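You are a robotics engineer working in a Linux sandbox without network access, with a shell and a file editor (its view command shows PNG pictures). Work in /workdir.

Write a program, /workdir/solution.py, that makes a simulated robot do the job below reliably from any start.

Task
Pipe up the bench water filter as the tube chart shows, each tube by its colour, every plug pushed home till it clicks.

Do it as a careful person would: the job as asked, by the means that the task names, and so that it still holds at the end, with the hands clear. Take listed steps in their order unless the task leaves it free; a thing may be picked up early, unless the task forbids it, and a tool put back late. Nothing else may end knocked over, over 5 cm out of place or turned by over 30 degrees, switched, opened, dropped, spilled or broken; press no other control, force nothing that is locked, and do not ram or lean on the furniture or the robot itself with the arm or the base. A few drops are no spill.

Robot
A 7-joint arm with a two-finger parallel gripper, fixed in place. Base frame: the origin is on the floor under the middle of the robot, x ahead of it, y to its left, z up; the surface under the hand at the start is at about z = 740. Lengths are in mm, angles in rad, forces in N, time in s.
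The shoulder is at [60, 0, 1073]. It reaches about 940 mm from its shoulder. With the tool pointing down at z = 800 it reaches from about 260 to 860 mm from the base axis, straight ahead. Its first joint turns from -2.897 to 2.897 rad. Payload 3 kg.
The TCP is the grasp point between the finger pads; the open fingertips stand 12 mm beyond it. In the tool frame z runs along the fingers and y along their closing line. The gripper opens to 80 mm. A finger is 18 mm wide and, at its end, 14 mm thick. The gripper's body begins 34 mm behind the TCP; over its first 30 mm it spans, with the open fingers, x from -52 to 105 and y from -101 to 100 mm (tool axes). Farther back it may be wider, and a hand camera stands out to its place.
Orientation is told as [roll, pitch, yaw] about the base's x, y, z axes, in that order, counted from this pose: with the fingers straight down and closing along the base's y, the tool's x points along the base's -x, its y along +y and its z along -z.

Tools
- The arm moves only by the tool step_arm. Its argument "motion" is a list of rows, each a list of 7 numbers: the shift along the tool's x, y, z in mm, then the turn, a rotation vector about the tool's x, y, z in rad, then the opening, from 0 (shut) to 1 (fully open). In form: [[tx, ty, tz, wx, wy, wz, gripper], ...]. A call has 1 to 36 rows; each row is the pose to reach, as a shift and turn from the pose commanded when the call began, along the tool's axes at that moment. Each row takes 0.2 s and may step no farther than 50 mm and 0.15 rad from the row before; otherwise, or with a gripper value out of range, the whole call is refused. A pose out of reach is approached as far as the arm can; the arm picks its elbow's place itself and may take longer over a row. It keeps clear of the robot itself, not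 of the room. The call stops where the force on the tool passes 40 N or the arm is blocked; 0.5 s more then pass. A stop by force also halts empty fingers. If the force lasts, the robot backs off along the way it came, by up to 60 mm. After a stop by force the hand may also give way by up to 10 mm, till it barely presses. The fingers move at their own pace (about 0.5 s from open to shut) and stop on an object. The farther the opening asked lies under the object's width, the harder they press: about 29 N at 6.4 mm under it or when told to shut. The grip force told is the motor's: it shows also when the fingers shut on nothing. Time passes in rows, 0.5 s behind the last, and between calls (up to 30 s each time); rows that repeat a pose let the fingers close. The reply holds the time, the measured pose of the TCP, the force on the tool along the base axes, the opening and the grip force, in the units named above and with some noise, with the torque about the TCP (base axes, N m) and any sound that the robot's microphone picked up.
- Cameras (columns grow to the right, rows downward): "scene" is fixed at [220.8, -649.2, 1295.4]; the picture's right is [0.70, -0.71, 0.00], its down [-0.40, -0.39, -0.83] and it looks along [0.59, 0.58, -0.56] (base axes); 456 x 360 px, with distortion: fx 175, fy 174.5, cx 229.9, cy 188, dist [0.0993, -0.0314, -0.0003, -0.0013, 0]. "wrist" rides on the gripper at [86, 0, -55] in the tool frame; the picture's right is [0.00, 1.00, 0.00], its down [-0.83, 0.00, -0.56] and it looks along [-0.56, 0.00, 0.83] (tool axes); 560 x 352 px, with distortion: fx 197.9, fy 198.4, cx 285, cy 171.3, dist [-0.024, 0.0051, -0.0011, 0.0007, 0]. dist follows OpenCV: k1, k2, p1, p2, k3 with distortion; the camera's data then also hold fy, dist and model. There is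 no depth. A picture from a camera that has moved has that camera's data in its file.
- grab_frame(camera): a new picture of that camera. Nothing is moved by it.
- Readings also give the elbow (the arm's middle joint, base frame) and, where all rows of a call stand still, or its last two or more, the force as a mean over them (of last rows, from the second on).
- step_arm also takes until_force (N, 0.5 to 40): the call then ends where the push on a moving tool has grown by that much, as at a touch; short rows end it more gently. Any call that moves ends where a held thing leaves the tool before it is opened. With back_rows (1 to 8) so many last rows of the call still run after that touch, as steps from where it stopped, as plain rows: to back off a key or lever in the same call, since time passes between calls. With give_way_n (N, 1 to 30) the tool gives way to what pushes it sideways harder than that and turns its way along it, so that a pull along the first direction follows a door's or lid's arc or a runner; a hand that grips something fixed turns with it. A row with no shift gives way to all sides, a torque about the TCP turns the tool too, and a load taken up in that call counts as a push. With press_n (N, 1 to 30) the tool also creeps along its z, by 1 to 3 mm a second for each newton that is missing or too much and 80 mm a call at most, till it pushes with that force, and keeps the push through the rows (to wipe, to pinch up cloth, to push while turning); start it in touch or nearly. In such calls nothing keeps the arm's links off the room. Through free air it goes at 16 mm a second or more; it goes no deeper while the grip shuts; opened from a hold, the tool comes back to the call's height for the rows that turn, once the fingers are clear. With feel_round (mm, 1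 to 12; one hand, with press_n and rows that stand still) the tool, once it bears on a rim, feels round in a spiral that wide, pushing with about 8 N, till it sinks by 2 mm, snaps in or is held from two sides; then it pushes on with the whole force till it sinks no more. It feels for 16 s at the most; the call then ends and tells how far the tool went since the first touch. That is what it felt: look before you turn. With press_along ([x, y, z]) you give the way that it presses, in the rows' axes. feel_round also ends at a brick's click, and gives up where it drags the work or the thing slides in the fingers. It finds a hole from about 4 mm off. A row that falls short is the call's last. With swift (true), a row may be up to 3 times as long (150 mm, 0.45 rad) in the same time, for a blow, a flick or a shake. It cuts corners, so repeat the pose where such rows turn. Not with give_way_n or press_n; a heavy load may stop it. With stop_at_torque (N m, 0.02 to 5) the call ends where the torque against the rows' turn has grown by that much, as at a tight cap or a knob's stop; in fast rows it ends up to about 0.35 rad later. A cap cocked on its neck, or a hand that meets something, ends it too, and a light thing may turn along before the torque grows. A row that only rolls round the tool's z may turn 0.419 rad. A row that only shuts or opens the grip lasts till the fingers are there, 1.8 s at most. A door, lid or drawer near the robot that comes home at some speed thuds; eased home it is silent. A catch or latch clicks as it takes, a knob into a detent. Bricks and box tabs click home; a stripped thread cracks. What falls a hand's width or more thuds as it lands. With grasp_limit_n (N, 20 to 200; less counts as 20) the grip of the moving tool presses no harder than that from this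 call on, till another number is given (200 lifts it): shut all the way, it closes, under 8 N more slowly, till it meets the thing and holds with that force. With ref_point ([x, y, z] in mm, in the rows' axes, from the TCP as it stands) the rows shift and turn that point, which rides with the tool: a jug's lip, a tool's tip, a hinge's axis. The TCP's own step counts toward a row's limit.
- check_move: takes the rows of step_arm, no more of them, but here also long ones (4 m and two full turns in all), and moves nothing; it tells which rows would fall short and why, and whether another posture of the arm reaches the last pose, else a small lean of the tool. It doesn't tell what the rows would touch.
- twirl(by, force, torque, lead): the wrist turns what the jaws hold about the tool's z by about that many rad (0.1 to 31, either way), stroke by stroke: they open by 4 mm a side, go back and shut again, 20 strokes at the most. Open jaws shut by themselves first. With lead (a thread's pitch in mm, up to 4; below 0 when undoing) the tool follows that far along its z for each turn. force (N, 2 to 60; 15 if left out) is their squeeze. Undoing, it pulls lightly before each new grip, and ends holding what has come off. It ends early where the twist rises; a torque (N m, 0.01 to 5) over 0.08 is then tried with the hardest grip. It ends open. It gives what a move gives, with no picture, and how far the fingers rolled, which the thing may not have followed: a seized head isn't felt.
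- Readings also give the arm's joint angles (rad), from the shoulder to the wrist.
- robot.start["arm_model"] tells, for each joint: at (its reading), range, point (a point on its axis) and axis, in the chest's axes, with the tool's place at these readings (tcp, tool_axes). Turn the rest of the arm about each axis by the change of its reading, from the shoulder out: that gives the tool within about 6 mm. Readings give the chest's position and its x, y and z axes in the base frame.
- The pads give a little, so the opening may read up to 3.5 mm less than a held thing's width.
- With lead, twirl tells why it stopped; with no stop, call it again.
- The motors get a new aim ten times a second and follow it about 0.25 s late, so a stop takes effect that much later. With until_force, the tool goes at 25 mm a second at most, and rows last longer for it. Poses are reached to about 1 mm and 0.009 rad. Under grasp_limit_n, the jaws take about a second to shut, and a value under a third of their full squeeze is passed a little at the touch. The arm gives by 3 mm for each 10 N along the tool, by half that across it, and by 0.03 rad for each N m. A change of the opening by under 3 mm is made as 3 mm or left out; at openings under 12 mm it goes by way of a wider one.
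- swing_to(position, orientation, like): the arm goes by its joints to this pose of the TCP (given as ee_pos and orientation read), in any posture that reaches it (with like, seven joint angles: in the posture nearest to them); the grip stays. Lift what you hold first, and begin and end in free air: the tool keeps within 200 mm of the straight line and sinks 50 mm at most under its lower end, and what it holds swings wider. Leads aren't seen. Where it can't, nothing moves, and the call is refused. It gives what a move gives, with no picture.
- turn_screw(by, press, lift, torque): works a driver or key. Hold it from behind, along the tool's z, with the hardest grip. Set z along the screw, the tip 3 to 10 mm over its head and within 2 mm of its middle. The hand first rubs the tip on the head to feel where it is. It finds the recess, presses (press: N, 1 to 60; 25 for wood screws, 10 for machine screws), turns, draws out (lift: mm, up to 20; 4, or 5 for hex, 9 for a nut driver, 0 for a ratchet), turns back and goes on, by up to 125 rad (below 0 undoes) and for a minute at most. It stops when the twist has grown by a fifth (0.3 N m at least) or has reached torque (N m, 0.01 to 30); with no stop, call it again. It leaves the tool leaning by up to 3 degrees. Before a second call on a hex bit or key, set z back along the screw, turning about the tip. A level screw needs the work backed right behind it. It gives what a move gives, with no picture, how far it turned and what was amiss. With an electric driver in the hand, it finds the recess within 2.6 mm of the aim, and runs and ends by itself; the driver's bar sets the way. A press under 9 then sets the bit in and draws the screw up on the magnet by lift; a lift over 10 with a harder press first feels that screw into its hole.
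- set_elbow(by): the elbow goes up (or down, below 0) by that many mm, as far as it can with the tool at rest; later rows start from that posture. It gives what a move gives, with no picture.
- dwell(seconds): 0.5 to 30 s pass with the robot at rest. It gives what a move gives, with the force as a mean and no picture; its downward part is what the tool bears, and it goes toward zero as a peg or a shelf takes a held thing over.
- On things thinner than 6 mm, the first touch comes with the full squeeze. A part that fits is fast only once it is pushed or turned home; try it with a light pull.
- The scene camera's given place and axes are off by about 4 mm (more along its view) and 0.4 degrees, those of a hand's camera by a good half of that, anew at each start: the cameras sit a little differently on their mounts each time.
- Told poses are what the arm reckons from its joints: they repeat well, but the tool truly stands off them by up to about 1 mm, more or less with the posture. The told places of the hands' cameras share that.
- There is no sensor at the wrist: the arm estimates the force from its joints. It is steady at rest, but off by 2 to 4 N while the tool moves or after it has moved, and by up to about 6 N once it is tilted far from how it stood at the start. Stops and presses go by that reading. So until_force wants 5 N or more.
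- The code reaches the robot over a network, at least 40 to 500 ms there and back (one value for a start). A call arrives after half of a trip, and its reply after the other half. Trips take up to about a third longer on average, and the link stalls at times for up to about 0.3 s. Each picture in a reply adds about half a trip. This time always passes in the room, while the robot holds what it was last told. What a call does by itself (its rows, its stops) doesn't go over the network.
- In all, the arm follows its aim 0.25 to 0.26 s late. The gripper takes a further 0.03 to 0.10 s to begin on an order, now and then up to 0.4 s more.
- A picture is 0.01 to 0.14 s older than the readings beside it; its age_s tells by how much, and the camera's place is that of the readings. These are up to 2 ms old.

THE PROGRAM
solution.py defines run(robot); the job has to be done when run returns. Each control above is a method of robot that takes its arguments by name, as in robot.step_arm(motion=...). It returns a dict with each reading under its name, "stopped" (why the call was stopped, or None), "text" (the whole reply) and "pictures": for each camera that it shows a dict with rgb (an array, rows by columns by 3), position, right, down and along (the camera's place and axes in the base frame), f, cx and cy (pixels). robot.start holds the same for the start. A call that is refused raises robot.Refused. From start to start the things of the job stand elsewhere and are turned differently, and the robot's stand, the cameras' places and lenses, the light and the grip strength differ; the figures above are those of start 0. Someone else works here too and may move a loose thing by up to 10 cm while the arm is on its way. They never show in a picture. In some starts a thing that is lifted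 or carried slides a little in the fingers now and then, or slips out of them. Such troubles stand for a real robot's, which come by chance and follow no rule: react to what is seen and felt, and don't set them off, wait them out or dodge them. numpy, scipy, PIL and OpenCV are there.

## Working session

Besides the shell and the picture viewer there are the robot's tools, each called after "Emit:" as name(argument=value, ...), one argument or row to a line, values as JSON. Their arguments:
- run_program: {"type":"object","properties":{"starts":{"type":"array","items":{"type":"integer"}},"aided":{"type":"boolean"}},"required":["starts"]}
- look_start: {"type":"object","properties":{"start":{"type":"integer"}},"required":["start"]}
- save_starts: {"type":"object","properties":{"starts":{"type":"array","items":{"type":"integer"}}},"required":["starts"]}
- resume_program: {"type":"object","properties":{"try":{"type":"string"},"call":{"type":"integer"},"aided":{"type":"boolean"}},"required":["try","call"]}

Start 0 reads:
t: 0.0
ee_pos: [505.8, 44.7, 1014.3]
orientation: [0.0, 0.0, 0.002]
ft_force: [0.0, 0.0, 0.0]
torque: [0.0, 0.0, 0.0]
width: 80.0
grip_force: 0.1
joint angles: [0.077, -0.225, 0.023, 2.478, 0.005, 0.888, 0.093]
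elbow: [70.0, 3.0, 1398.9]
chest position: [0.1, 0.0, 1073.1]
chest axes: [[1.0, 0.0, 0.0], [0.0, 1.0, 0.0], [0.0, 0.0, 1.0]]
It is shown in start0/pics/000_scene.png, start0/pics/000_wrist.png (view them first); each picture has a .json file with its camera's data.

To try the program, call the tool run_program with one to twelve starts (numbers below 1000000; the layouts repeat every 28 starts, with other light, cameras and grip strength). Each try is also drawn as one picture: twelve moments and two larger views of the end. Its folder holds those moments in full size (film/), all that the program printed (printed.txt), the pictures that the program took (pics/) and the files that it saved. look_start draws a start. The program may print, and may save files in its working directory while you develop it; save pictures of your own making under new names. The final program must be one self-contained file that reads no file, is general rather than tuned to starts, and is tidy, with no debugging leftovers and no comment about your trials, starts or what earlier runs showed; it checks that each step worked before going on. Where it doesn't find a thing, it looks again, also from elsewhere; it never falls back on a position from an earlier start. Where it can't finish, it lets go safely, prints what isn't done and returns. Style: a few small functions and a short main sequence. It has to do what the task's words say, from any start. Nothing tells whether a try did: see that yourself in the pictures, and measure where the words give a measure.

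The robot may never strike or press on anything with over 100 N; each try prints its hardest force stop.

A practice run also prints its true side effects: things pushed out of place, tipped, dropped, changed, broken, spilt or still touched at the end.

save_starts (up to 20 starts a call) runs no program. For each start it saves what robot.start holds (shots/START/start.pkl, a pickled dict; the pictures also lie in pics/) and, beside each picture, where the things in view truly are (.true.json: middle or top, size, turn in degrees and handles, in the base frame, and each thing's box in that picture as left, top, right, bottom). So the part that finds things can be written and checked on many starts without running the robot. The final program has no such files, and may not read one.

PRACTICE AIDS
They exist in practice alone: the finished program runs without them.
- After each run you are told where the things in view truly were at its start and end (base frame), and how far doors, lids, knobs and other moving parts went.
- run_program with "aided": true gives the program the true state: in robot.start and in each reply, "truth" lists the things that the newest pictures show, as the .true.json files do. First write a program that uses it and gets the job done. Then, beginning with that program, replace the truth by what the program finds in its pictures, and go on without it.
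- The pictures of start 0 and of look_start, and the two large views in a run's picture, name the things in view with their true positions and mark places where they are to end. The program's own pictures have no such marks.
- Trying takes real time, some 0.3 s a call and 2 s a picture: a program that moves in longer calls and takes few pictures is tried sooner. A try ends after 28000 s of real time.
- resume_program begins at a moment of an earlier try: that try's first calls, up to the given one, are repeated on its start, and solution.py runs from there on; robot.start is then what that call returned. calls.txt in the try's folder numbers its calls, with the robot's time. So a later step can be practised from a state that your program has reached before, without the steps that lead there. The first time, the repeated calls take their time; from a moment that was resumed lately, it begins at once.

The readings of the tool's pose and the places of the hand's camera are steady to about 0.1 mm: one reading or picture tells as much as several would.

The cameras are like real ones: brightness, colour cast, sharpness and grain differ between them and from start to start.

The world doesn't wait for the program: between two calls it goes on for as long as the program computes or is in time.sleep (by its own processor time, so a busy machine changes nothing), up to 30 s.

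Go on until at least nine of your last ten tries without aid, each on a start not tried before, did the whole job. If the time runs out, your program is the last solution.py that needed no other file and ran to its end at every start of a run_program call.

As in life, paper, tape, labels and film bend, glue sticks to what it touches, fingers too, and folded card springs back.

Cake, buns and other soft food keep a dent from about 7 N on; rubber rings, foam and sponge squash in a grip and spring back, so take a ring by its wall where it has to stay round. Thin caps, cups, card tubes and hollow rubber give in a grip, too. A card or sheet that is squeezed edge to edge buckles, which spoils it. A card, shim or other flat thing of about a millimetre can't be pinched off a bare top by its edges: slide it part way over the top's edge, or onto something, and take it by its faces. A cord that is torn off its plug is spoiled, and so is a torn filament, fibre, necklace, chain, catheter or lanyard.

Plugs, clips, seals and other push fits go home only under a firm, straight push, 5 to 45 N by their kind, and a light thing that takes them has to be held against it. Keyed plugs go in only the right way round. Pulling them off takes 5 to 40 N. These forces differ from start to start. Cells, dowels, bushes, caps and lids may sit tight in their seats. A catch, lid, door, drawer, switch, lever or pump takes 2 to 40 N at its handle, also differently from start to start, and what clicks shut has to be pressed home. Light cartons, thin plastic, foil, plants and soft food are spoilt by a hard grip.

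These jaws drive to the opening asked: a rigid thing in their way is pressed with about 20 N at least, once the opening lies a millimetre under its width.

```bash
cd /workdir; ls -laR . | head -50; cat start0/pics/*.json; nproc; free -g; python3 -c "import cv2, scipy, numpy; print(cv2.__version__, scipy.__version__, numpy.__version__)"; pip list 2>/dev/null
```

```text
.:
total 16
drwxr-xr-x  4 agent agent 4096 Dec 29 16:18 .
drwxr-xr-x 22 root  root  4096 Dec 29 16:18 ..
drwxr-xr-x  2 agent agent 4096 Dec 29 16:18 pics
drwxr-xr-x  3 agent agent 4096 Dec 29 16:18 start0

./pics:
total 8
drwxr-xr-x 2 agent agent 4096 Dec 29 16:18 .
drwxr-xr-x 4 agent agent 4096 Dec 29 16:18 ..

./start0:
total 12
drwxr-xr-x 3 agent agent 4096 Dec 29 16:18 .
drwxr-xr-x 4 agent agent 4096 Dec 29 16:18 ..
drwxr-xr-x 2 agent agent 4096 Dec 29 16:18 pics

./start0/pics:
total 536
drwxr-xr-x 2 agent agent   4096 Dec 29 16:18 .
drwxr-xr-x 3 agent agent   4096 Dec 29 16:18 ..
-rw-r--r-- 1 agent agent    275 Jan  1  1970 000_scene.json
-rw-r--r-- 1 agent agent 257673 Jan  1  1970 000_scene.png
-rw-r--r-- 1 agent agent    267 Jan  1  1970 000_wrist.json
-rw-r--r-- 1 agent agent 271686 Jan  1  1970 000_wrist.png
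{"position": [220.8, -649.2, 1295.4], "right": [0.7032, -0.711, 0.0], "down": [-0.3974, -0.393, -0.8293], "along": [0.5896, 0.5831, -0.5589], "f": 175.0, "cx": 229.9, "cy": 188.0, "fy": 174.5, "dist": [0.0993, -0.0314, -0.0003, -0.0013, 0], "model": "radial", "age_s": 0.098}{"position": [419.1, 45.5, 1069.4], "right": [-0.003, 1.0, -0.0005], "down": [0.828, 0.0027, 0.5607], "along": [0.5607, 0.0013, -0.828], "f": 197.9, "cx": 285.0, "cy": 171.3, "fy": 198.4, "dist": [-0.024, 0.0051, -0.0011, 0.0007, 0], "model": "radial", "age_s": 0.11}2
               total        used        free      shared  buff/cache   available
Mem:               3           0           3           0           0           3
Swap:              0           0           0
4.12.0 1.16.1 2.3.5
```

View /workdir/start0/pics/000_scene.png

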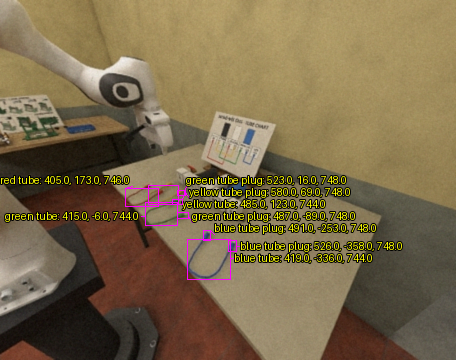

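View /workdir/start0/pics/000_wrist.png

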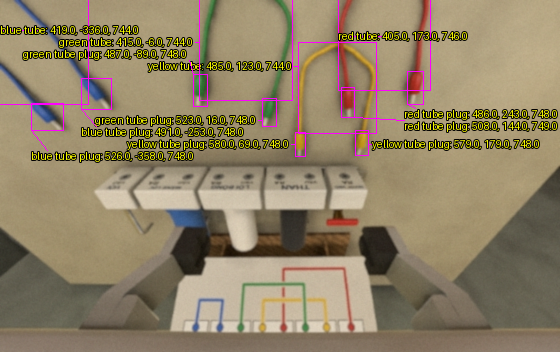

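Emit:
save_starts(
  starts=[0,1,2,3,4,5,6,7,8,9,10,11,12,13,14,15,16,17,18,19],
)

```text
shots/0: start.pkl, pics/000_scene.true.json, pics/000_wrist.true.json
shots/1: start.pkl, pics/000_scene.true.json, pics/000_wrist.true.json
shots/2: start.pkl, pics/000_scene.true.json, pics/000_wrist.true.json
shots/3: start.pkl, pics/000_scene.true.json, pics/000_wrist.true.json
shots/4: start.pkl, pics/000_scene.true.json, pics/000_wrist.true.json
shots/5: start.pkl, pics/000_scene.true.json, pics/000_wrist.true.json
shots/6: start.pkl, pics/000_scene.true.json, pics/000_wrist.true.json
shots/7: start.pkl, pics/000_scene.true.json, pics/000_wrist.true.json
shots/8: start.pkl, pics/000_scene.true.json, pics/000_wrist.true.json
shots/9: start.pkl, pics/000_scene.true.json, pics/000_wrist.true.json
shots/10: start.pkl, pics/000_scene.true.json, pics/000_wrist.true.json
shots/11: start.pkl, pics/000_scene.true.json, pics/000_wrist.true.json
shots/12: start.pkl, pics/000_scene.true.json, pics/000_wrist.true.json
shots/13: start.pkl, pics/000_scene.true.json, pics/000_wrist.true.json
shots/14: start.pkl, pics/000_scene.true.json, pics/000_wrist.true.json
shots/15: start.pkl, pics/000_scene.true.json, pics/000_wrist.true.json
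shots/16: start.pkl, pics/000_scene.true.json, pics/000_wrist.true.json
shots/17: start.pkl, pics/000_scene.true.json, pics/000_wrist.true.json
shots/18: start.pkl, pics/000_scene.true.json, pics/000_wrist.true.json
shots/19: start.pkl, pics/000_scene.true.json, pics/000_wrist.true.json
```

Emit:
look_start(
  start=1,
)

```text
t: 0.0
ee_pos: [327.9, 358.1, 1104.8]
orientation: [0.002, -0.002, 0.0]
ft_force: [0.0, 0.0, 0.0]
torque: [0.0, 0.0, 0.0]
width: 79.9
grip_force: 0.1
joint angles: [0.925, -0.33, 0.003, 2.335, 0.0, 1.134, 0.929]
elbow: [45.0, -18.9, 1398.9]
chest position: [-0.1, -0.1, 1072.9]
chest axes: [[1.0, 0.0, 0.0], [0.0, 1.0, 0.0], [0.0, 0.0, 1.0]]
pictures: runs/002_start1/pics/000_scene.png, runs/002_start1/pics/000_wrist.png
```

```bash
cd /workdir; ls -R shots/0; cat shots/0/pics/000_scene.true.json; echo; cat shots/0/pics/000_wrist.true.json; python3 -c "
import pickle
d=pickle.load(open('shots/0/start.pkl','rb'))
for k,v in d.items():
    if k=='pictures':
        for c,p in v.items(): print(c,{a:(b if a!='rgb' else b.shape) for a,b in p.items()})
    else: print(k,repr(v))
"
```

```text
shots/0:
pics
start.pkl

shots/0/pics:
000_scene.json
000_scene.png
000_scene.true.json
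000_wrist.json
000_wrist.png
000_wrist.true.json
{"time_s": 0.0, "things": [{"name": "red tube", "centre": [405.0, 173.0, 746.0], "corners": [[376.0, 127.0, 748.0], [486.0, 138.0, 750.0], [464.0, 239.0, 748.0], [367.0, 215.0, 743.0]], "top_z": 751.0, "box": [125, 188, 158, 206]}, {"name": "red tube plug", "centre": [486.0, 243.0, 748.0], "size": [16.0, 16.0, 46.0], "yaw": -80.0, "tilt": 90, "foot_top_z": [740.0, 756.0]}, {"name": "red tube plug", "centre": [508.0, 144.0, 749.0], "size": [16.0, 16.0, 46.0], "yaw": -75.0, "tilt": 86, "foot_top_z": [739.0, 759.0]}, {"name": "yellow tube", "centre": [485.0, 123.0, 744.0], "corners": [[445.0, 81.0, 743.0], [558.0, 69.0, 748.0], [557.0, 179.0, 748.0], [458.0, 171.0, 743.0]], "top_z": 748.0, "box": [148, 185, 178, 204]}, {"name": "yellow tube plug", "centre": [579.0, 179.0, 748.0], "size": [16.0, 16.0, 46.0], "yaw": -89.0, "tilt": 90, "foot_top_z": [740.0, 756.0]}, {"name": "yellow tube plug", "centre": [580.0, 69.0, 748.0], "size": [16.0, 16.0, 46.0], "yaw": -89.0, "tilt": 90, "foot_top_z": [740.0, 756.0], "box": [177, 190, 185, 195]}, {"name": "green tube", "centre": [415.0, -6.0, 744.0], "corners": [[466.0, -81.0, 748.0], [502.0, 23.0, 748.0], [391.0, 46.0, 743.0], [363.0, -33.0, 743.0]], "top_z": 748.0, "box": [145, 202, 177, 225]}, {"name": "green tube plug", "centre": [523.0, 16.0, 748.0], "size": [16.0, 16.0, 46.0], "yaw": -109.0, "tilt": 90, "foot_top_z": [740.0, 756.0], "box": [172, 199, 182, 204]}, {"name": "green tube plug", "centre": [487.0, -89.0, 748.0], "size": [16.0, 16.0, 46.0], "yaw": -109.0, "tilt": 90, "foot_top_z": [740.0, 756.0], "box": [177, 212, 188, 218]}, {"name": "blue tube", "centre": [419.0, -336.0, 744.0], "corners": [[395.0, -386.0, 743.0], [505.0, -365.0, 748.0], [470.0, -260.0, 748.0], [367.0, -309.0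, 743.0]], "top_z": 748.0, "box": [187, 239, 230, 279]}, {"name": "blue tube plug", "centre": [491.0, -253.0, 748.0], "size": [16.0, 16.0, 46.0], "yaw": -71.0, "tilt": 90, "foot_top_z": [740.0, 756.0], "box": [203, 230, 210, 240]}, {"name": "blue tube plug", "centre": [526.0, -358.0, 748.0], "size": [16.0, 16.0, 46.0], "yaw": -71.0, "tilt": 90, "foot_top_z": [740.0, 756.0], "box": [228, 240, 236, 251]}]}
{"time_s": 0.0, "things": [{"name": "red tube", "centre": [405.0, 173.0, 746.0], "corners": [[376.0, 127.0, 748.0], [486.0, 138.0, 750.0], [464.0, 239.0, 748.0], [367.0, 215.0, 743.0]], "top_z": 751.0, "box": [338, -14, 430, 90]}, {"name": "red tube plug", "centre": [486.0, 243.0, 748.0], "size": [16.0, 16.0, 46.0], "yaw": -80.0, "tilt": 90, "foot_top_z": [740.0, 756.0], "box": [407, 71, 423, 104]}, {"name": "red tube plug", "centre": [508.0, 144.0, 749.0], "size": [16.0, 16.0, 46.0], "yaw": -75.0, "tilt": 86, "foot_top_z": [739.0, 759.0], "box": [341, 87, 354, 117]}, {"name": "yellow tube", "centre": [485.0, 123.0, 744.0], "corners": [[445.0, 81.0, 743.0], [558.0, 69.0, 748.0], [557.0, 179.0, 748.0], [458.0, 171.0, 743.0]], "top_z": 748.0, "box": [298, 42, 376, 133]}, {"name": "yellow tube plug", "centre": [579.0, 179.0, 748.0], "size": [16.0, 16.0, 46.0], "yaw": -89.0, "tilt": 90, "foot_top_z": [740.0, 756.0], "box": [355, 130, 368, 155]}, {"name": "yellow tube plug", "centre": [580.0, 69.0, 748.0], "size": [16.0, 16.0, 46.0], "yaw": -89.0, "tilt": 90, "foot_top_z": [740.0, 756.0], "box": [295, 132, 305, 156]}, {"name": "green tube", "centre": [415.0, -6.0, 744.0], "corners": [[466.0, -81.0, 748.0], [502.0, 23.0, 748.0], [391.0, 46.0, 743.0], [363.0, -33.0, 743.0]], "top_z": 748.0, "box": [199, -14, 292, 100]}, {"name": "green tube plug", "centre": [523.0, 16.0, 748.0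], "size": [16.0, 16.0, 46.0], "yaw": -109.0, "tilt": 90, "foot_top_z": [740.0, 756.0], "box": [262, 98, 276, 126]}, {"name": "green tube plug", "centre": [487.0, -89.0, 748.0], "size": [16.0, 16.0, 46.0], "yaw": -109.0, "tilt": 90, "foot_top_z": [740.0, 756.0], "box": [193, 74, 207, 106]}, {"name": "blue tube", "centre": [419.0, -336.0, 744.0], "corners": [[395.0, -386.0, 743.0], [505.0, -365.0, 748.0], [470.0, -260.0, 748.0], [367.0, -309.0, 743.0]], "top_z": 748.0, "box": [-8, -13, 88, 104]}, {"name": "blue tube plug", "centre": [491.0, -253.0, 748.0], "size": [16.0, 16.0, 46.0], "yaw": -71.0, "tilt": 90, "foot_top_z": [740.0, 756.0], "box": [81, 78, 111, 109]}, {"name": "blue tube plug", "centre": [526.0, -358.0, 748.0], "size": [16.0, 16.0, 46.0], "yaw": -71.0, "tilt": 90, "foot_top_z": [740.0, 756.0], "box": [31, 103, 63, 130]}]}stopped None
text 't: 0.0\nee_pos: [505.8, 44.7, 1014.3]\norientation: [0.0, 0.0, 0.002]\nft_force: [0.0, 0.0, 0.0]\ntorque: [0.0, 0.0, 0.0]\nwidth: 80.0\ngrip_force: 0.1\njoint angles: [0.077, -0.225, 0.023, 2.478, 0.005, 0.888, 0.093]\nelbow: [70.0, 3.0, 1398.9]\nchest position: [0.1, 0.0, 1073.1]\nchest axes: [[1.0, 0.0, 0.0], [0.0, 1.0, 0.0], [0.0, 0.0, 1.0]]'
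t 0.0
ee_pos [505.8, 44.7, 1014.3]
orientation [0.0, 0.0, 0.002]
ft_force [0.0, 0.0, 0.0]
torque [0.0, 0.0, 0.0]
width 80.0
grip_force 0.1
joint angles [0.077, -0.225, 0.023, 2.478, 0.005, 0.888, 0.093]
elbow [70.0, 3.0, 1398.9]
chest position [0.1, 0.0, 1073.1]
chest axes [[1.0, 0.0, 0.0], [0.0, 1.0, 0.0], [0.0, 0.0, 1.0]]
scene {'position': array([ 220.8, -649.2, 1295.4]), 'right': array([ 0.7032, -0.711 ,  0.    ]), 'down': array([-0.3974, -0.393 , -0.8293]), 'along': array([ 0.5896,  0.5831, -0.5589]), 'f': 175.0, 'cx': 229.9, 'cy': 188.0, 'fy': 174.5, 'dist': array([ 0.0993, -0.0314, -0.0003, -0.0013,  0.    ]), 'model': 'radial', 'age_s': 0.098, 'rgb': (360, 456, 3)}
wrist {'position': array([ 419.1,   45.5, 1069.4]), 'right': array([-3.e-03,  1.e+00, -5.e-04]), 'down': array([0.828 , 0.0027, 0.5607]), 'along': array([ 0.5607,  0.0013, -0.828 ]), 'f': 197.9, 'cx': 285.0, 'cy': 171.3, 'fy': 198.4, 'dist': array([-0.024 ,  0.0051, -0.0011,  0.0007,  0.    ]), 'model': 'radial', 'age_s': 0.11, 'rgb': (352, 560, 3)}
arm_model {'at': [0.0761, -0.22445, 0.02321, 2.47767, 0.00611, 0.88907, 0.09233], 'range': [[-2.86234, 2.86234], [-1.72788, 1.72788], [-2.86234, 2.86234], [0.10472, 3.03687], [-2.86234, 2.86234], [-0.57596, 3.12414], [-3.64774, 2.07694]], 'point': [[60.0, 0.0, 0.0], [60.0, 0.0, 0.0], [-10.1, -5.3, 308.1], [69.9, 2.7, 326.4], [418.3, 36.3, 148.2], [418.3, 36.3, 148.2], [505.8, 44.5, 41.2]], 'axis': [[0.0, 0.0, 1.0], [-0.076, 0.9971, 0.0], [-0.2219, -0.0169, 0.9749], [-0.0985, 0.9951, -0.0052], [0.7725, 0.0732, -0.6308], [-0.0947, 0.9955, -0.0004], [-0.0008, -0.0005, -1.0]], 'slides': [False, False, False, False, False, False, False], 'tcp': [505.8, 44.5, -58.8], 'tool_axes': [[-1.0, -0.0025, 0.0008], [-0.0025, 1.0, -0.0005], [-0.0008, -0.0005, -1.0]]}
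```

```bash
cd /workdir; mkdir -p tmp; cat > mont.py <<'E'
import sys,cv2,numpy as np
def mont(files,out,cols=2,scale=1.0):
    ims=[cv2.imread(f) for f in files]
    ims=[cv2.resize(i,None,fx=scale,fy=scale,interpolation=cv2.INTER_CUBIC) for i in ims]
    h=max(i.shape[0] for i in ims); w=max(i.shape[1] for i in ims)
    rows=(len(ims)+cols-1)//cols
    M=np.zeros((rows*h,cols*w,3),np.uint8)
    for k,i in enumerate(ims):
        M[k//cols*h:k//cols*h+i.shape[0],k%cols*w:k%cols*w+i.shape[1]]=i
    cv2.imwrite(out,M)
if __name__=='__main__':
    mont(sys.argv[4:],sys.argv[1],int(sys.argv[2]),float(sys.argv[3]))
E
python3 mont.py tmp/a.png 4 1 $(for i in 0 1 2 3 4 5 6 7 8 9 10 11; do echo shots/$i/pics/000_scene.png; done)
python3 mont.py tmp/b.png 3 1 $(for i in 0 1 2 3 4 5 6 7 8 9 10 11; do echo shots/$i/pics/000_wrist.png; done)
```

```text
(no output)
```

View /workdir/tmp/a.png

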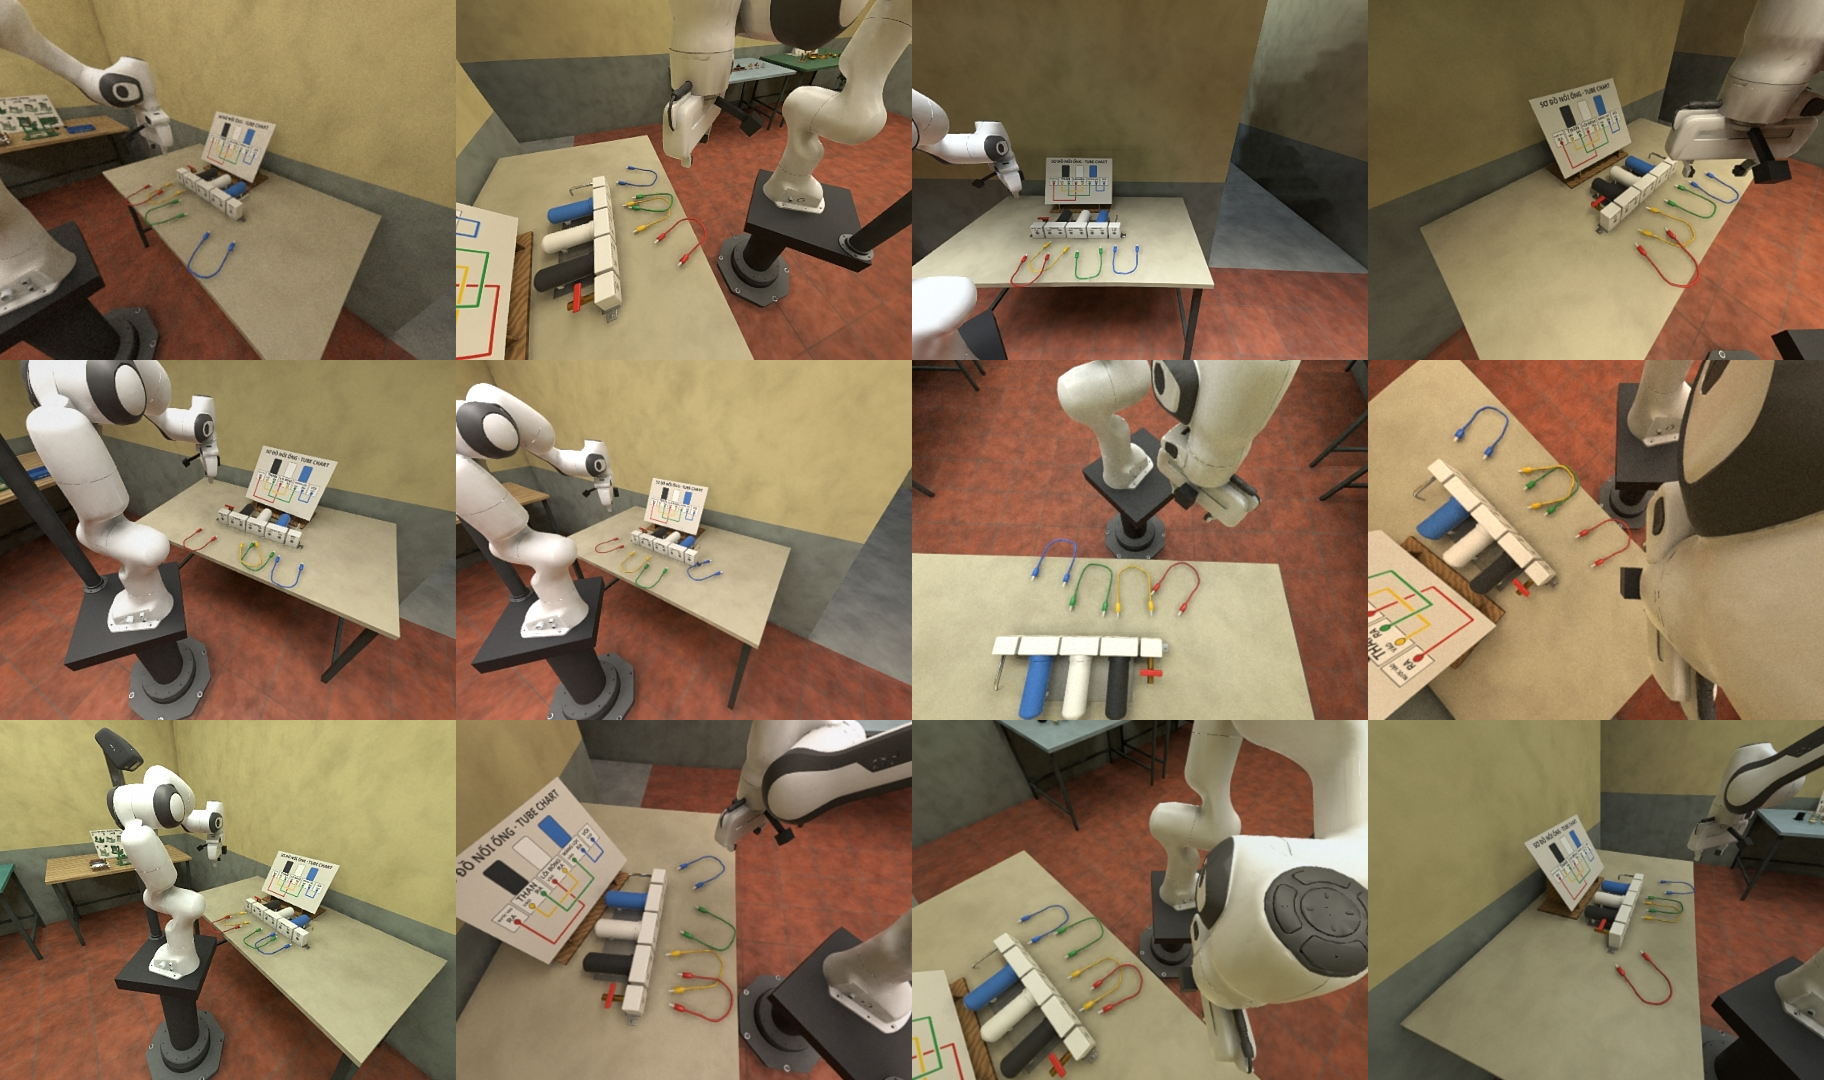

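View /workdir/tmp/b.png

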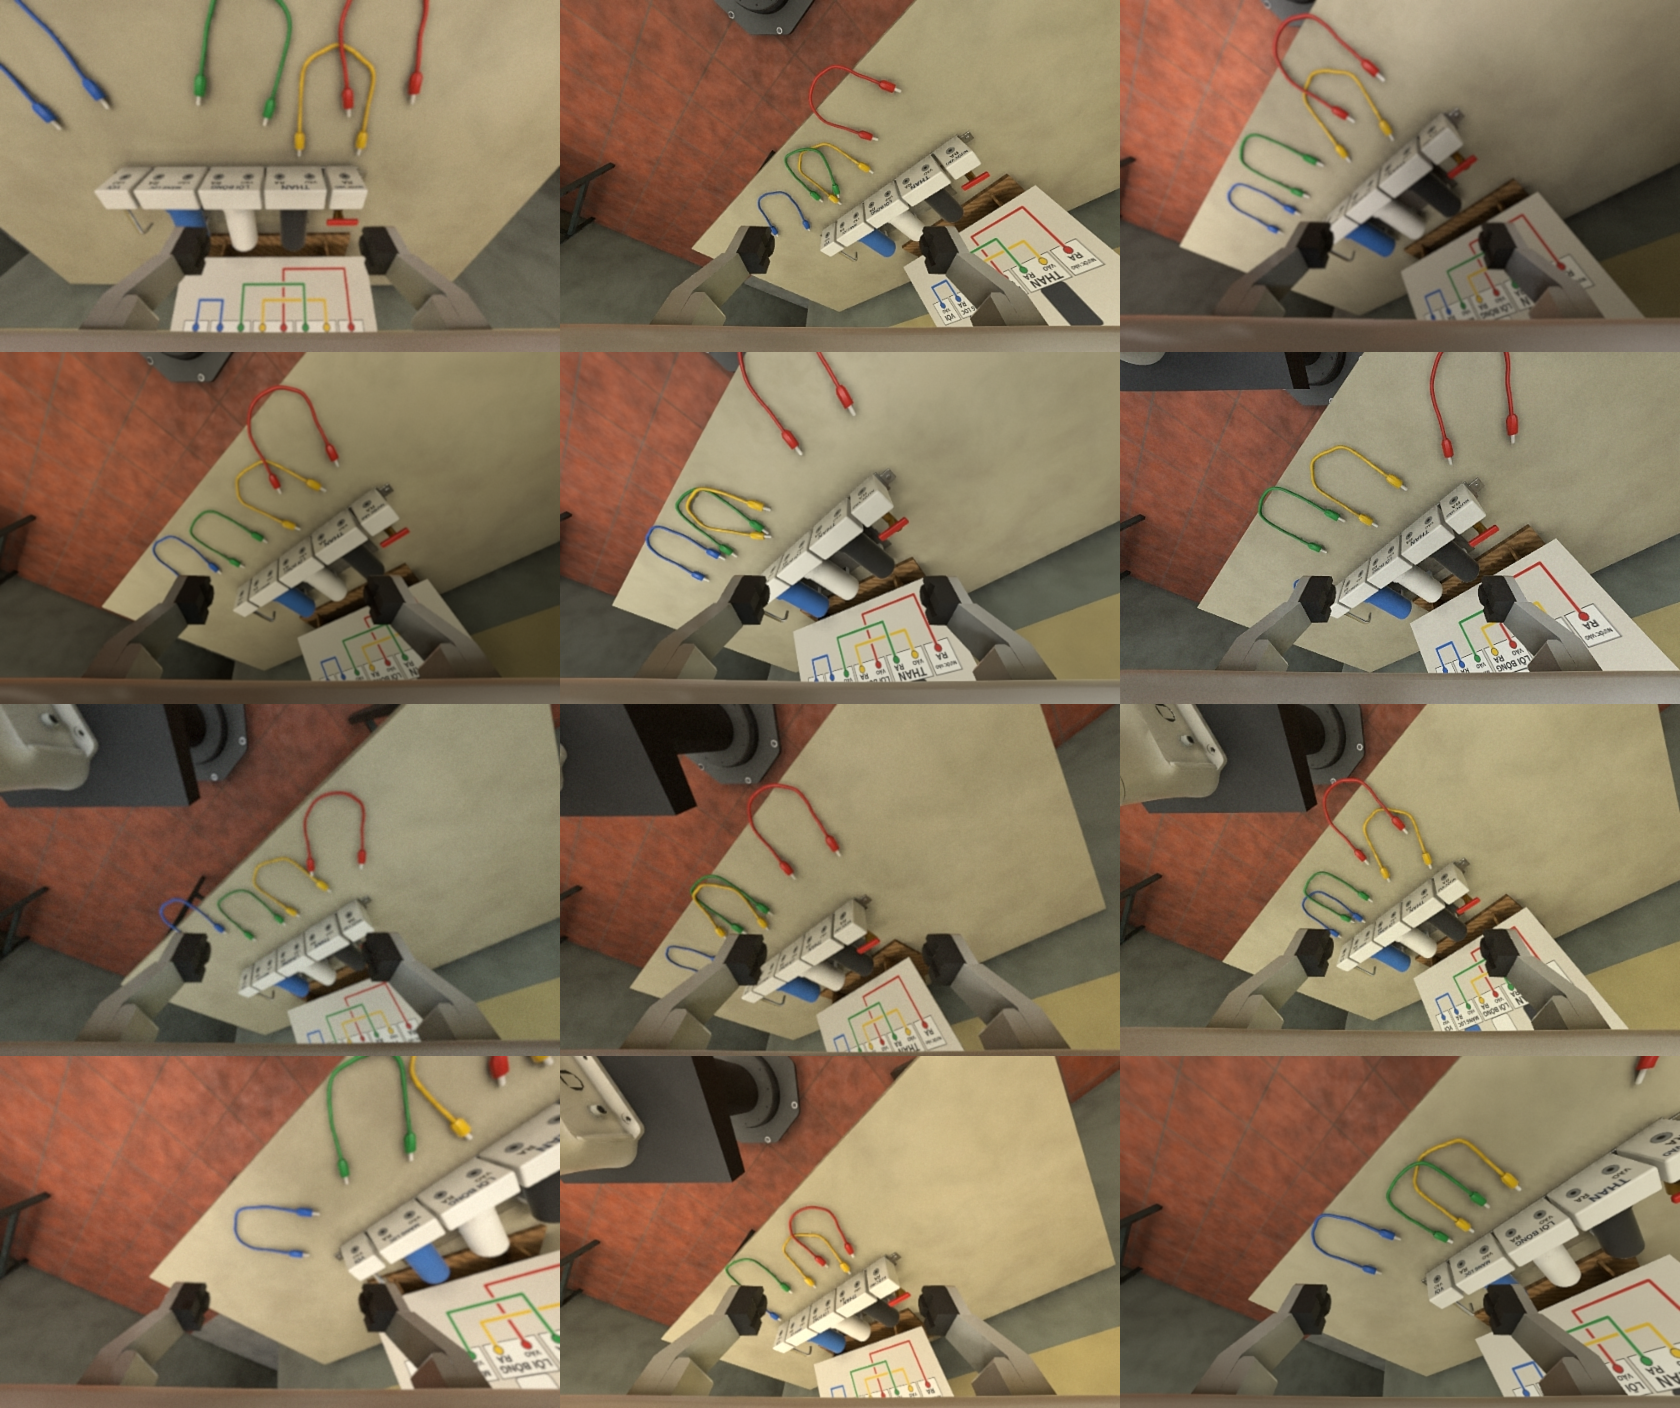

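Emit:
save_starts(
  starts=[20,21,22,23,24,25,26,27,28,29,30,31,56,57],
)

```text
shots/20: start.pkl, pics/000_scene.true.json, pics/000_wrist.true.json
shots/21: start.pkl, pics/000_scene.true.json, pics/000_wrist.true.json
shots/22: start.pkl, pics/000_scene.true.json, pics/000_wrist.true.json
shots/23: start.pkl, pics/000_scene.true.json, pics/000_wrist.true.json
shots/24: start.pkl, pics/000_scene.true.json, pics/000_wrist.true.json
shots/25: start.pkl, pics/000_scene.true.json, pics/000_wrist.true.json
shots/26: start.pkl, pics/000_scene.true.json, pics/000_wrist.true.json
shots/27: start.pkl, pics/000_scene.true.json, pics/000_wrist.true.json
shots/28: start.pkl, pics/000_scene.true.json, pics/000_wrist.true.json
shots/29: start.pkl, pics/000_scene.true.json, pics/000_wrist.true.json
shots/30: start.pkl, pics/000_scene.true.json, pics/000_wrist.true.json
shots/31: start.pkl, pics/000_scene.true.json, pics/000_wrist.true.json
shots/56: start.pkl, pics/000_scene.true.json, pics/000_wrist.true.json
shots/57: start.pkl, pics/000_scene.true.json, pics/000_wrist.true.json
```

```bash
cd /workdir; python3 mont.py tmp/a.png 4 1 $(for i in $(seq 12 27); do echo shots/$i/pics/000_scene.png; done)
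python3 - <<'E'
import json,pickle,glob,numpy as np
for s in list(range(32))+[56,57]:
    d=pickle.load(open(f'shots/{s}/start.pkl','rb'))
    T={}
    for c in ['scene','wrist']:
        for t in json.load(open(f'shots/{s}/pics/000_{c}.true.json'))['things']:
            T[(t['name'],tuple(t.get('centre')))]=t
    w=d['pictures']['wrist']
    print(s,d['ee_pos'],d['orientation'],d['chest position'],w['rgb'].shape,w['f'],np.round(w['position']-np.array(d['ee_pos']),1), w['along'])
    print('    ',' '.join(f"{k[0][0]}{[int(x) for x in k[1]]}/{t['yaw']:.0f}/{t['tilt']}" for k,t in sorted(T.items()) if 'plug' in k[0]), set(k[0] for k in T if 'tube' not in k[0]))
E
```

```text
0 [505.8, 44.7, 1014.3] [0.0, 0.0, 0.002] [0.1, 0.0, 1073.1] (352, 560, 3) 197.9 [-86.7   0.8  55.1] [ 0.5607  0.0013 -0.828 ]
     b[491, -253, 748]/-71/90 b[526, -358, 748]/-71/90 g[487, -89, 748]/-109/90 g[523, 16, 748]/-109/90 r[486, 243, 748]/-80/90 r[508, 144, 749]/-75/86 y[579, 179, 748]/-89/90 y[580, 69, 748]/-89/90 set()
1 [327.9, 358.1, 1104.8] [0.002, -0.002, 0.0] [-0.1, -0.1, 1072.9] (352, 560, 3) 197.9 [-87.    1.1  54.7] [ 0.5651 -0.     -0.8251]
     b[724, 237, 748]/-75/90 b[752, 131, 748]/-75/90 g[584, 333, 748]/-76/90 g[605, 279, 748]/-50/90 r[321, 446, 748]/-19/90 r[425, 409, 748]/-19/90 y[511, 408, 748]/-36/90 y[615, 328, 748]/-46/90 set()
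2 [355.2, 432.7, 1061.6] [0.0, 0.0, 0.0] [0.1, 0.0, 1073.1] (352, 560, 3) 197.9 [-85.6  -1.3  54.9] [ 5.617e-01 -2.000e-04 -8.273e-01]
     b[648, 133, 748]/-43/90 b[728, 58, 748]/-43/90 g[495, 230, 748]/-32/90 g[589, 173, 748]/-31/90 r[316, 378, 748]/-41/90 r[392, 314, 749]/-36/86 y[424, 396, 748]/-61/90 y[477, 300, 748]/-61/90 set()
3 [338.7, 424.2, 1070.1] [-0.002, -0.001, 0.002] [-0.0, 0.1, 1073.1] (352, 560, 3) 197.9 [-84.8  -1.6  54.9] [ 0.5618  0.002  -0.8272]
     b[662, 233, 748]/-56/90 b[723, 141, 748]/-56/90 g[554, 362, 748]/-37/90 g[642, 296, 748]/-37/90 r[359, 513, 748]/-58/90 r[416, 405, 749]/-65/86 y[420, 487, 748]/-27/90 y[519, 438, 748]/-27/90 set()
4 [376.4, 414.4, 1048.0] [0.0, 0.0, 0.0] [-0.1, -0.0, 1073.1] (352, 560, 3) 197.9 [-87.5   1.4  55.3] [ 5.614e-01  4.000e-04 -8.276e-01]
     b[628, 97, 748]/-42/90 b[710, 24, 748]/-42/90 g[545, 225, 748]/-46/90 g[616, 133, 748]/-49/90 r[308, 417, 748]/-56/90 r[369, 325, 748]/-56/90 y[492, 238, 748]/-24/88 y[568, 223, 748]/-6/90 set()
5 [253.8, 390.3, 1051.1] [0.002, -0.002, -0.002] [-0.0, 0.0, 1073.2] (352, 560, 3) 197.9 [-87.7   1.1  55.1] [ 5.635e-01  2.000e-04 -8.261e-01]
     b[754, 87, 748]/-78/90 g[393, 238, 748]/-34/90 g[484, 176, 748]/-34/90 r[221, 569, 748]/-70/90 r[259, 466, 748]/-70/90 y[317, 374, 748]/-36/90 y[406, 309, 748]/-36/90 set()
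6 [146.1, 395.1, 1065.7] [0.0, 0.0, 0.001] [0.1, -0.0, 1072.9] (352, 560, 3) 197.9 [-85.2  -1.6  55.1] [ 0.5619  0.0012 -0.8272]
     b[496, 217, 748]/-55/90 b[560, 127, 748]/-55/90 g[460, 384, 748]/-53/90 g[527, 296, 748]/-52/90 r[274, 562, 748]/-80/90 r[293, 453, 748]/-80/90 y[347, 489, 748]/-40/90 y[431, 417, 748]/-40/90 set()
7 [137.7, 519.3, 1039.4] [0.0, 0.0, 0.001] [0.0, -0.3, 1072.8] (352, 560, 3) 197.9 [-84.4   0.7  54.7] [ 0.5624  0.0012 -0.8269]
     b[594, 143, 748]/-30/90 b[690, 88, 748]/-30/90 g[386, 330, 748]/-49/90 g[457, 246, 748]/-50/90 r[221, 499, 748]/-60/90 r[276, 403, 748]/-60/90 y[437, 314, 748]/-72/88 y[472, 194, 748]/-79/88 set()
8 [126.7, 426.2, 1101.9] [0.0, 0.0, 0.002] [0.1, 0.1, 1073.2] (352, 560, 3) 197.9 [-85.5  -1.6  55.3] [ 0.5613  0.0018 -0.8276]
     b[472, 289, 748]/-50/90 b[543, 205, 748]/-50/90 g[391, 317, 748]/-42/90 g[475, 254, 748]/-39/88 r[191, 414, 748]/-50/87 r[268, 323, 748]/-55/90 y[278, 478, 748]/-69/90 y[318, 376, 748]/-68/90 set()
9 [476.8, 89.1, 1034.0] [0.0, 0.0, 0.0] [-0.1, -0.0, 1073.0] (352, 560, 3) 197.9 [-87.   -0.9  55.1] [ 0.5604 -0.     -0.8282]
     b[588, 134, 748]/-7/90 b[698, 121, 748]/-7/90 g[464, 294, 748]/-68/90 g[506, 192, 748]/-67/90 r[309, 453, 748]/-57/90 r[362, 381, 749]/-48/87 y[344, 426, 748]/-32/90 y[437, 368, 748]/-32/90 set()
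10 [103.2, 438.0, 1060.1] [-0.002, 0.002, -0.002] [-0.0, -0.1, 1073.0] (352, 560, 3) 197.9 [-85.7  -1.8  55. ] [ 0.5622 -0.0021 -0.8271]
     b[617, 215, 748]/-55/90 b[680, 125, 748]/-55/90 g[474, 275, 748]/-58/90 g[532, 181, 748]/-58/90 r[333, 452, 748]/-68/90 r[371, 382, 748]/-53/87 y[394, 443, 748]/-61/90 y[450, 346, 748]/-60/90 set()
11 [480.0, 22.9, 1016.2] [0.0, 0.0, 0.0] [0.0, -0.1, 1072.9] (352, 560, 3) 197.9 [-87.1  -0.3  55. ] [ 5.621e-01  3.000e-04 -8.271e-01]
     b[634, -8, 748]/-24/90 b[735, -53, 748]/-24/90 g[557, 157, 748]/-35/89 g[640, 100, 748]/-31/90 r[348, 438, 748]/-83/90 r[361, 329, 748]/-83/90 y[522, 204, 748]/-36/90 y[611, 139, 748]/-36/90 set()
12 [450.6, 235.8, 1107.2] [0.0, 0.0, 0.0] [-0.1, 0.1, 1073.1] (352, 560, 3) 197.9 [-84.4   1.2  55.1] [ 5.623e-01  6.000e-04 -8.270e-01]
     b[729, 89, 748]/-13/90 b[836, 65, 748]/-12/90 g[525, 202, 748]/-32/90 g[616, 141, 748]/-32/90 r[320, 497, 748]/-64/90 r[368, 398, 748]/-64/90 y[493, 252, 748]/-46/90 y[563, 193, 748]/-36/90 set()
13 [462.7, 30.7, 1022.0] [0.0, 0.0, 0.0] [0.0, 0.1, 1073.1] (352, 560, 3) 197.9 [-84.   -1.4  54.6] [ 0.5606  0.     -0.8281]
     b[641, 186, 748]/-71/90 b[683, 111, 748]/-59/90 g[470, 271, 748]/6/90 g[537, 293, 748]/26/89 r[344, 528, 748]/-55/90 y[429, 467, 748]/-68/90 y[471, 365, 748]/-68/90 set()
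14 [370.1, 313.3, 1058.6] [0.0, 0.002, 0.002] [-0.0, 0.0, 1073.1] (352, 560, 3) 197.9 [-85.2   1.2  55.3] [ 0.5604  0.0014 -0.8282]
     b[687, 132, 748]/-55/90 g[492, 201, 748]/-23/90 g[594, 159, 748]/-23/90 r[311, 300, 749]/-14/91 r[418, 273, 748]/-14/90 y[403, 427, 748]/-60/90 y[459, 333, 748]/-59/90 set()
15 [419.0, 65.0, 1030.5] [0.0, 0.0, 0.0] [0.2, 0.0, 1073.0] (352, 560, 3) 197.9 [-85.3   2.   54.9] [ 5.619e-01  7.000e-04 -8.273e-01]
     b[540, 150, 749]/-68/85 b[579, 42, 748]/-69/90 g[558, 245, 748]/-42/90 g[640, 172, 748]/-42/90 r[324, 507, 748]/-69/90 r[363, 404, 748]/-69/90 y[401, 326, 748]/-39/90 y[486, 256, 748]/-39/90 set()
16 [239.3, 452.2, 1037.1] [0.0, -0.004, 0.002] [-0.0, 0.1, 1072.9] (352, 560, 3) 197.9 [-84.2   1.   55.1] [ 0.5658  0.0027 -0.8245]
     b[731, 127, 748]/-27/90 b[829, 77, 748]/-27/90 g[565, 240, 748]/-32/90 r[312, 449, 748]/-42/90 r[394, 375, 748]/-42/90 y[497, 244, 748]/-7/89 set()
17 [416.1, -43.3, 1028.0] [0.0, 0.0, 0.0] [-0.0, -0.0, 1073.0] (352, 560, 3) 197.9 [-84.6   1.1  55.2] [ 5.607e-01 -8.000e-04 -8.280e-01]
     b[665, 148, 748]/-24/90 b[765, 103, 748]/-24/90 g[481, 393, 748]/-45/90 g[562, 319, 748]/-44/90 r[358, 548, 748]/-72/90 r[392, 443, 748]/-72/90 y[500, 317, 748]/-57/87 y[554, 252, 748]/-44/90 set()
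18 [444.4, 12.8, 1057.9] [0.0, -0.002, 0.0] [0.1, -0.0, 1073.1] (352, 560, 3) 197.9 [-84.3   0.9  55.1] [ 5.630e-01 -6.000e-04 -8.265e-01]
     b[557, 112, 748]/-30/90 b[652, 57, 748]/-30/90 g[436, 256, 748]/-40/90 g[521, 186, 748]/-40/90 r[294, 444, 748]/-39/90 r[380, 375, 748]/-39/90 y[276, 330, 749]/-15/87 y[399, 288, 748]/-26/90 set()
19 [475.4, 9.4, 1107.6] [0.0, 0.0, 0.002] [-0.1, -0.0, 1072.9] (352, 560, 3) 197.9 [-84.2   0.4  55.1] [ 0.5618 -0.0013 -0.8273]
     b[604, 131, 748]/-52/90 b[671, 44, 748]/-52/90 g[477, 235, 748]/-31/90 g[572, 179, 748]/-30/90 r[373, 298, 748]/-17/91 y[385, 447, 748]/-65/90 y[431, 347, 748]/-65/90 set()
20 [464.4, 199.4, 1014.1] [0.0, 0.002, 0.0] [-0.1, 0.0, 1073.2] (352, 560, 3) 197.9 [-84.3   0.1  55.4] [ 5.626e-01  1.000e-04 -8.268e-01]
     b[671, 109, 748]/-72/90 b[704, 5, 748]/-72/90 g[414, 286, 748]/-36/90 g[510, 217, 748]/-40/90 r[313, 477, 748]/-70/90 r[350, 374, 748]/-70/90 y[481, 227, 748]/-76/90 y[510, 166, 748]/-55/90 set()
21 [475.9, 293.8, 1057.7] [0.0, 0.002, -0.003] [-0.0, -0.1, 1073.1] (352, 560, 3) 197.9 [-86.5   2.1  55.4] [ 5.624e-01 -7.000e-04 -8.269e-01]
     b[515, -278, 748]/-59/90 b[571, -373, 748]/-59/90 g[541, -177, 748]/-100/90 g[560, -69, 748]/-100/90 r[471, 142, 748]/-72/90 r[495, 24, 749]/-78/86 y[591, 81, 748]/-91/90 y[595, -30, 748]/-91/90 set()
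22 [472.6, -182.6, 1050.0] [0.0, 0.0, 0.0] [-0.1, -0.0, 1072.8] (352, 560, 3) 197.9 [-83.9   0.8  55.3] [ 5.620e-01 -1.000e-04 -8.272e-01]
     b[589, -278, 748]/-73/90 b[620, -383, 748]/-73/90 g[502, -60, 748]/-89/90 g[505, -170, 748]/-89/90 r[410, 18, 749]/-127/86 r[480, 166, 748]/-100/90 y[480, 111, 748]/-67/90 y[526, -7, 748]/-76/90 set()
23 [195.6, 338.5, 1068.6] [0.0, 0.0, 0.0] [0.2, 0.1, 1072.9] (352, 560, 3) 197.9 [-87.    0.5  54.9] [ 5.622e-01 -2.000e-04 -8.270e-01]
     b[648, 161, 748]/-18/90 b[752, 127, 748]/-18/90 g[548, 305, 748]/-45/90 g[626, 227, 748]/-45/90 r[304, 556, 748]/-32/90 r[397, 498, 748]/-32/90 y[428, 426, 748]/-46/90 y[505, 347, 748]/-45/90 set()
24 [471.3, 226.8, 1095.7] [0.0, 0.0, 0.0] [-0.0, 0.2, 1072.9] (352, 560, 3) 197.9 [-84.3  -0.9  55.2] [ 5.613e-01 -7.000e-04 -8.276e-01]
     b[677, 292, 748]/-59/90 b[734, 198, 748]/-59/90 g[513, 368, 748]/-55/90 g[577, 278, 748]/-55/90 r[317, 618, 748]/-66/90 r[363, 518, 748]/-66/90 y[420, 481, 748]/-46/90 y[497, 403, 748]/-46/90 set()
25 [387.6, 362.5, 1059.7] [0.0, 0.0, 0.0] [-0.0, 0.2, 1073.0] (352, 560, 3) 197.9 [-87.3  -1.2  55.3] [ 0.5627 -0.0017 -0.8267]
     b[647, 98, 748]/-76/90 b[675, -9, 748]/-76/90 g[495, 81, 749]/-105/86 g[515, 224, 748]/-89/90 r[195, 365, 748]/-6/90 r[305, 354, 748]/-6/90 y[403, 240, 748]/-46/90 y[467, 175, 748]/-37/90 set()
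26 [484.5, -18.7, 1051.3] [0.0, 0.002, 0.002] [0.3, -0.2, 1072.9] (352, 560, 3) 197.9 [-86.6  -1.4  55.4] [ 5.617e-01  3.000e-04 -8.274e-01]
     b[624, 256, 748]/-65/90 b[671, 156, 748]/-65/90 g[497, 402, 748]/-48/90 g[570, 320, 748]/-48/90 r[357, 392, 748]/-65/90 y[434, 393, 748]/-48/90 y[503, 323, 749]/-42/87 set()
27 [393.5, 276.0, 1041.8] [0.002, -0.002, 0.002] [-0.0, 0.1, 1073.1] (352, 560, 3) 197.9 [-84.8   0.7  55.3] [ 0.5633  0.0025 -0.8262]
     b[586, 282, 748]/-31/90 b[680, 224, 748]/-31/90 g[422, 397, 749]/-73/87 g[455, 298, 748]/-71/90 r[261, 522, 748]/-48/90 r[334, 440, 748]/-48/90 y[408, 480, 748]/-44/90 y[487, 404, 748]/-44/90 set()
28 [400.5, -185.6, 1029.8] [0.0, 0.0, -0.002] [-0.1, -0.1, 1073.0] (352, 560, 3) 197.9 [-83.7   0.4  55. ] [ 0.5601 -0.0013 -0.8284]
     b[491, -253, 748]/-71/90 b[526, -358, 748]/-71/90 g[487, -89, 748]/-109/90 g[523, 15, 748]/-109/90 r[486, 243, 748]/-80/90 r[508, 144, 749]/-75/86 y[579, 179, 748]/-89/90 y[580, 69, 748]/-89/90 set()
29 [192.0, 497.2, 1084.3] [0.0, 0.0, 0.002] [0.2, 0.0, 1072.8] (352, 560, 3) 197.9 [-87.1   0.4  55.2] [ 0.5631 -0.001  -0.8264]
     b[724, 237, 748]/-75/90 b[752, 131, 748]/-75/90 g[584, 333, 748]/-76/90 g[605, 279, 748]/-50/90 r[321, 446, 748]/-19/90 r[425, 410, 748]/-19/90 y[511, 409, 748]/-36/90 y[615, 329, 748]/-46/90 set()
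30 [484.2, 97.7, 1036.2] [0.0, 0.0, 0.002] [0.1, -0.1, 1073.0] (352, 560, 3) 197.9 [-85.9   1.7  55.4] [ 5.618e-01  7.000e-04 -8.273e-01]
     b[648, 133, 748]/-43/90 b[728, 58, 748]/-43/90 g[495, 230, 748]/-32/90 g[589, 173, 748]/-31/90 r[392, 314, 749]/-36/86 y[424, 396, 748]/-61/90 y[477, 300, 748]/-61/90 set()
31 [407.1, 237.4, 1015.4] [-0.003, 0.0, 0.0] [-0.1, 0.1, 1073.1] (352, 560, 3) 197.9 [-84.1   0.5  55.4] [ 0.562  -0.0046 -0.8271]
     b[662, 233, 748]/-56/90 b[722, 142, 748]/-56/90 g[554, 362, 748]/-37/90 g[642, 296, 748]/-37/90 r[359, 513, 748]/-58/90 r[416, 405, 749]/-65/86 y[420, 487, 748]/-27/90 y[519, 438, 748]/-27/90 set()
56 [392.9, 119.0, 1074.7] [0.0, 0.0, -0.002] [-0.0, 0.0, 1072.9] (352, 560, 3) 197.9 [-87.5  -0.5  55. ] [ 5.618e-01 -8.000e-04 -8.272e-01]
     b[491, -253, 748]/-71/90 b[526, -358, 748]/-71/90 g[487, -89, 748]/-109/90 g[523, 15, 748]/-109/90 r[486, 243, 748]/-80/90 r[508, 144, 749]/-75/86 y[579, 179, 748]/-89/90 y[580, 69, 748]/-89/90 set()
57 [457.4, -76.7, 1024.9] [0.002, 0.0, -0.002] [0.1, -0.1, 1073.0] (352, 560, 3) 197.9 [-85.    1.9  55.4] [ 5.619e-01  4.000e-04 -8.272e-01]
     b[724, 237, 748]/-75/90 b[752, 131, 748]/-75/90 g[584, 333, 748]/-76/90 g[605, 279, 748]/-50/90 r[321, 446, 748]/-19/90 r[425, 409, 748]/-19/90 y[511, 408, 748]/-36/90 y[615, 328, 748]/-46/90 set()
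```

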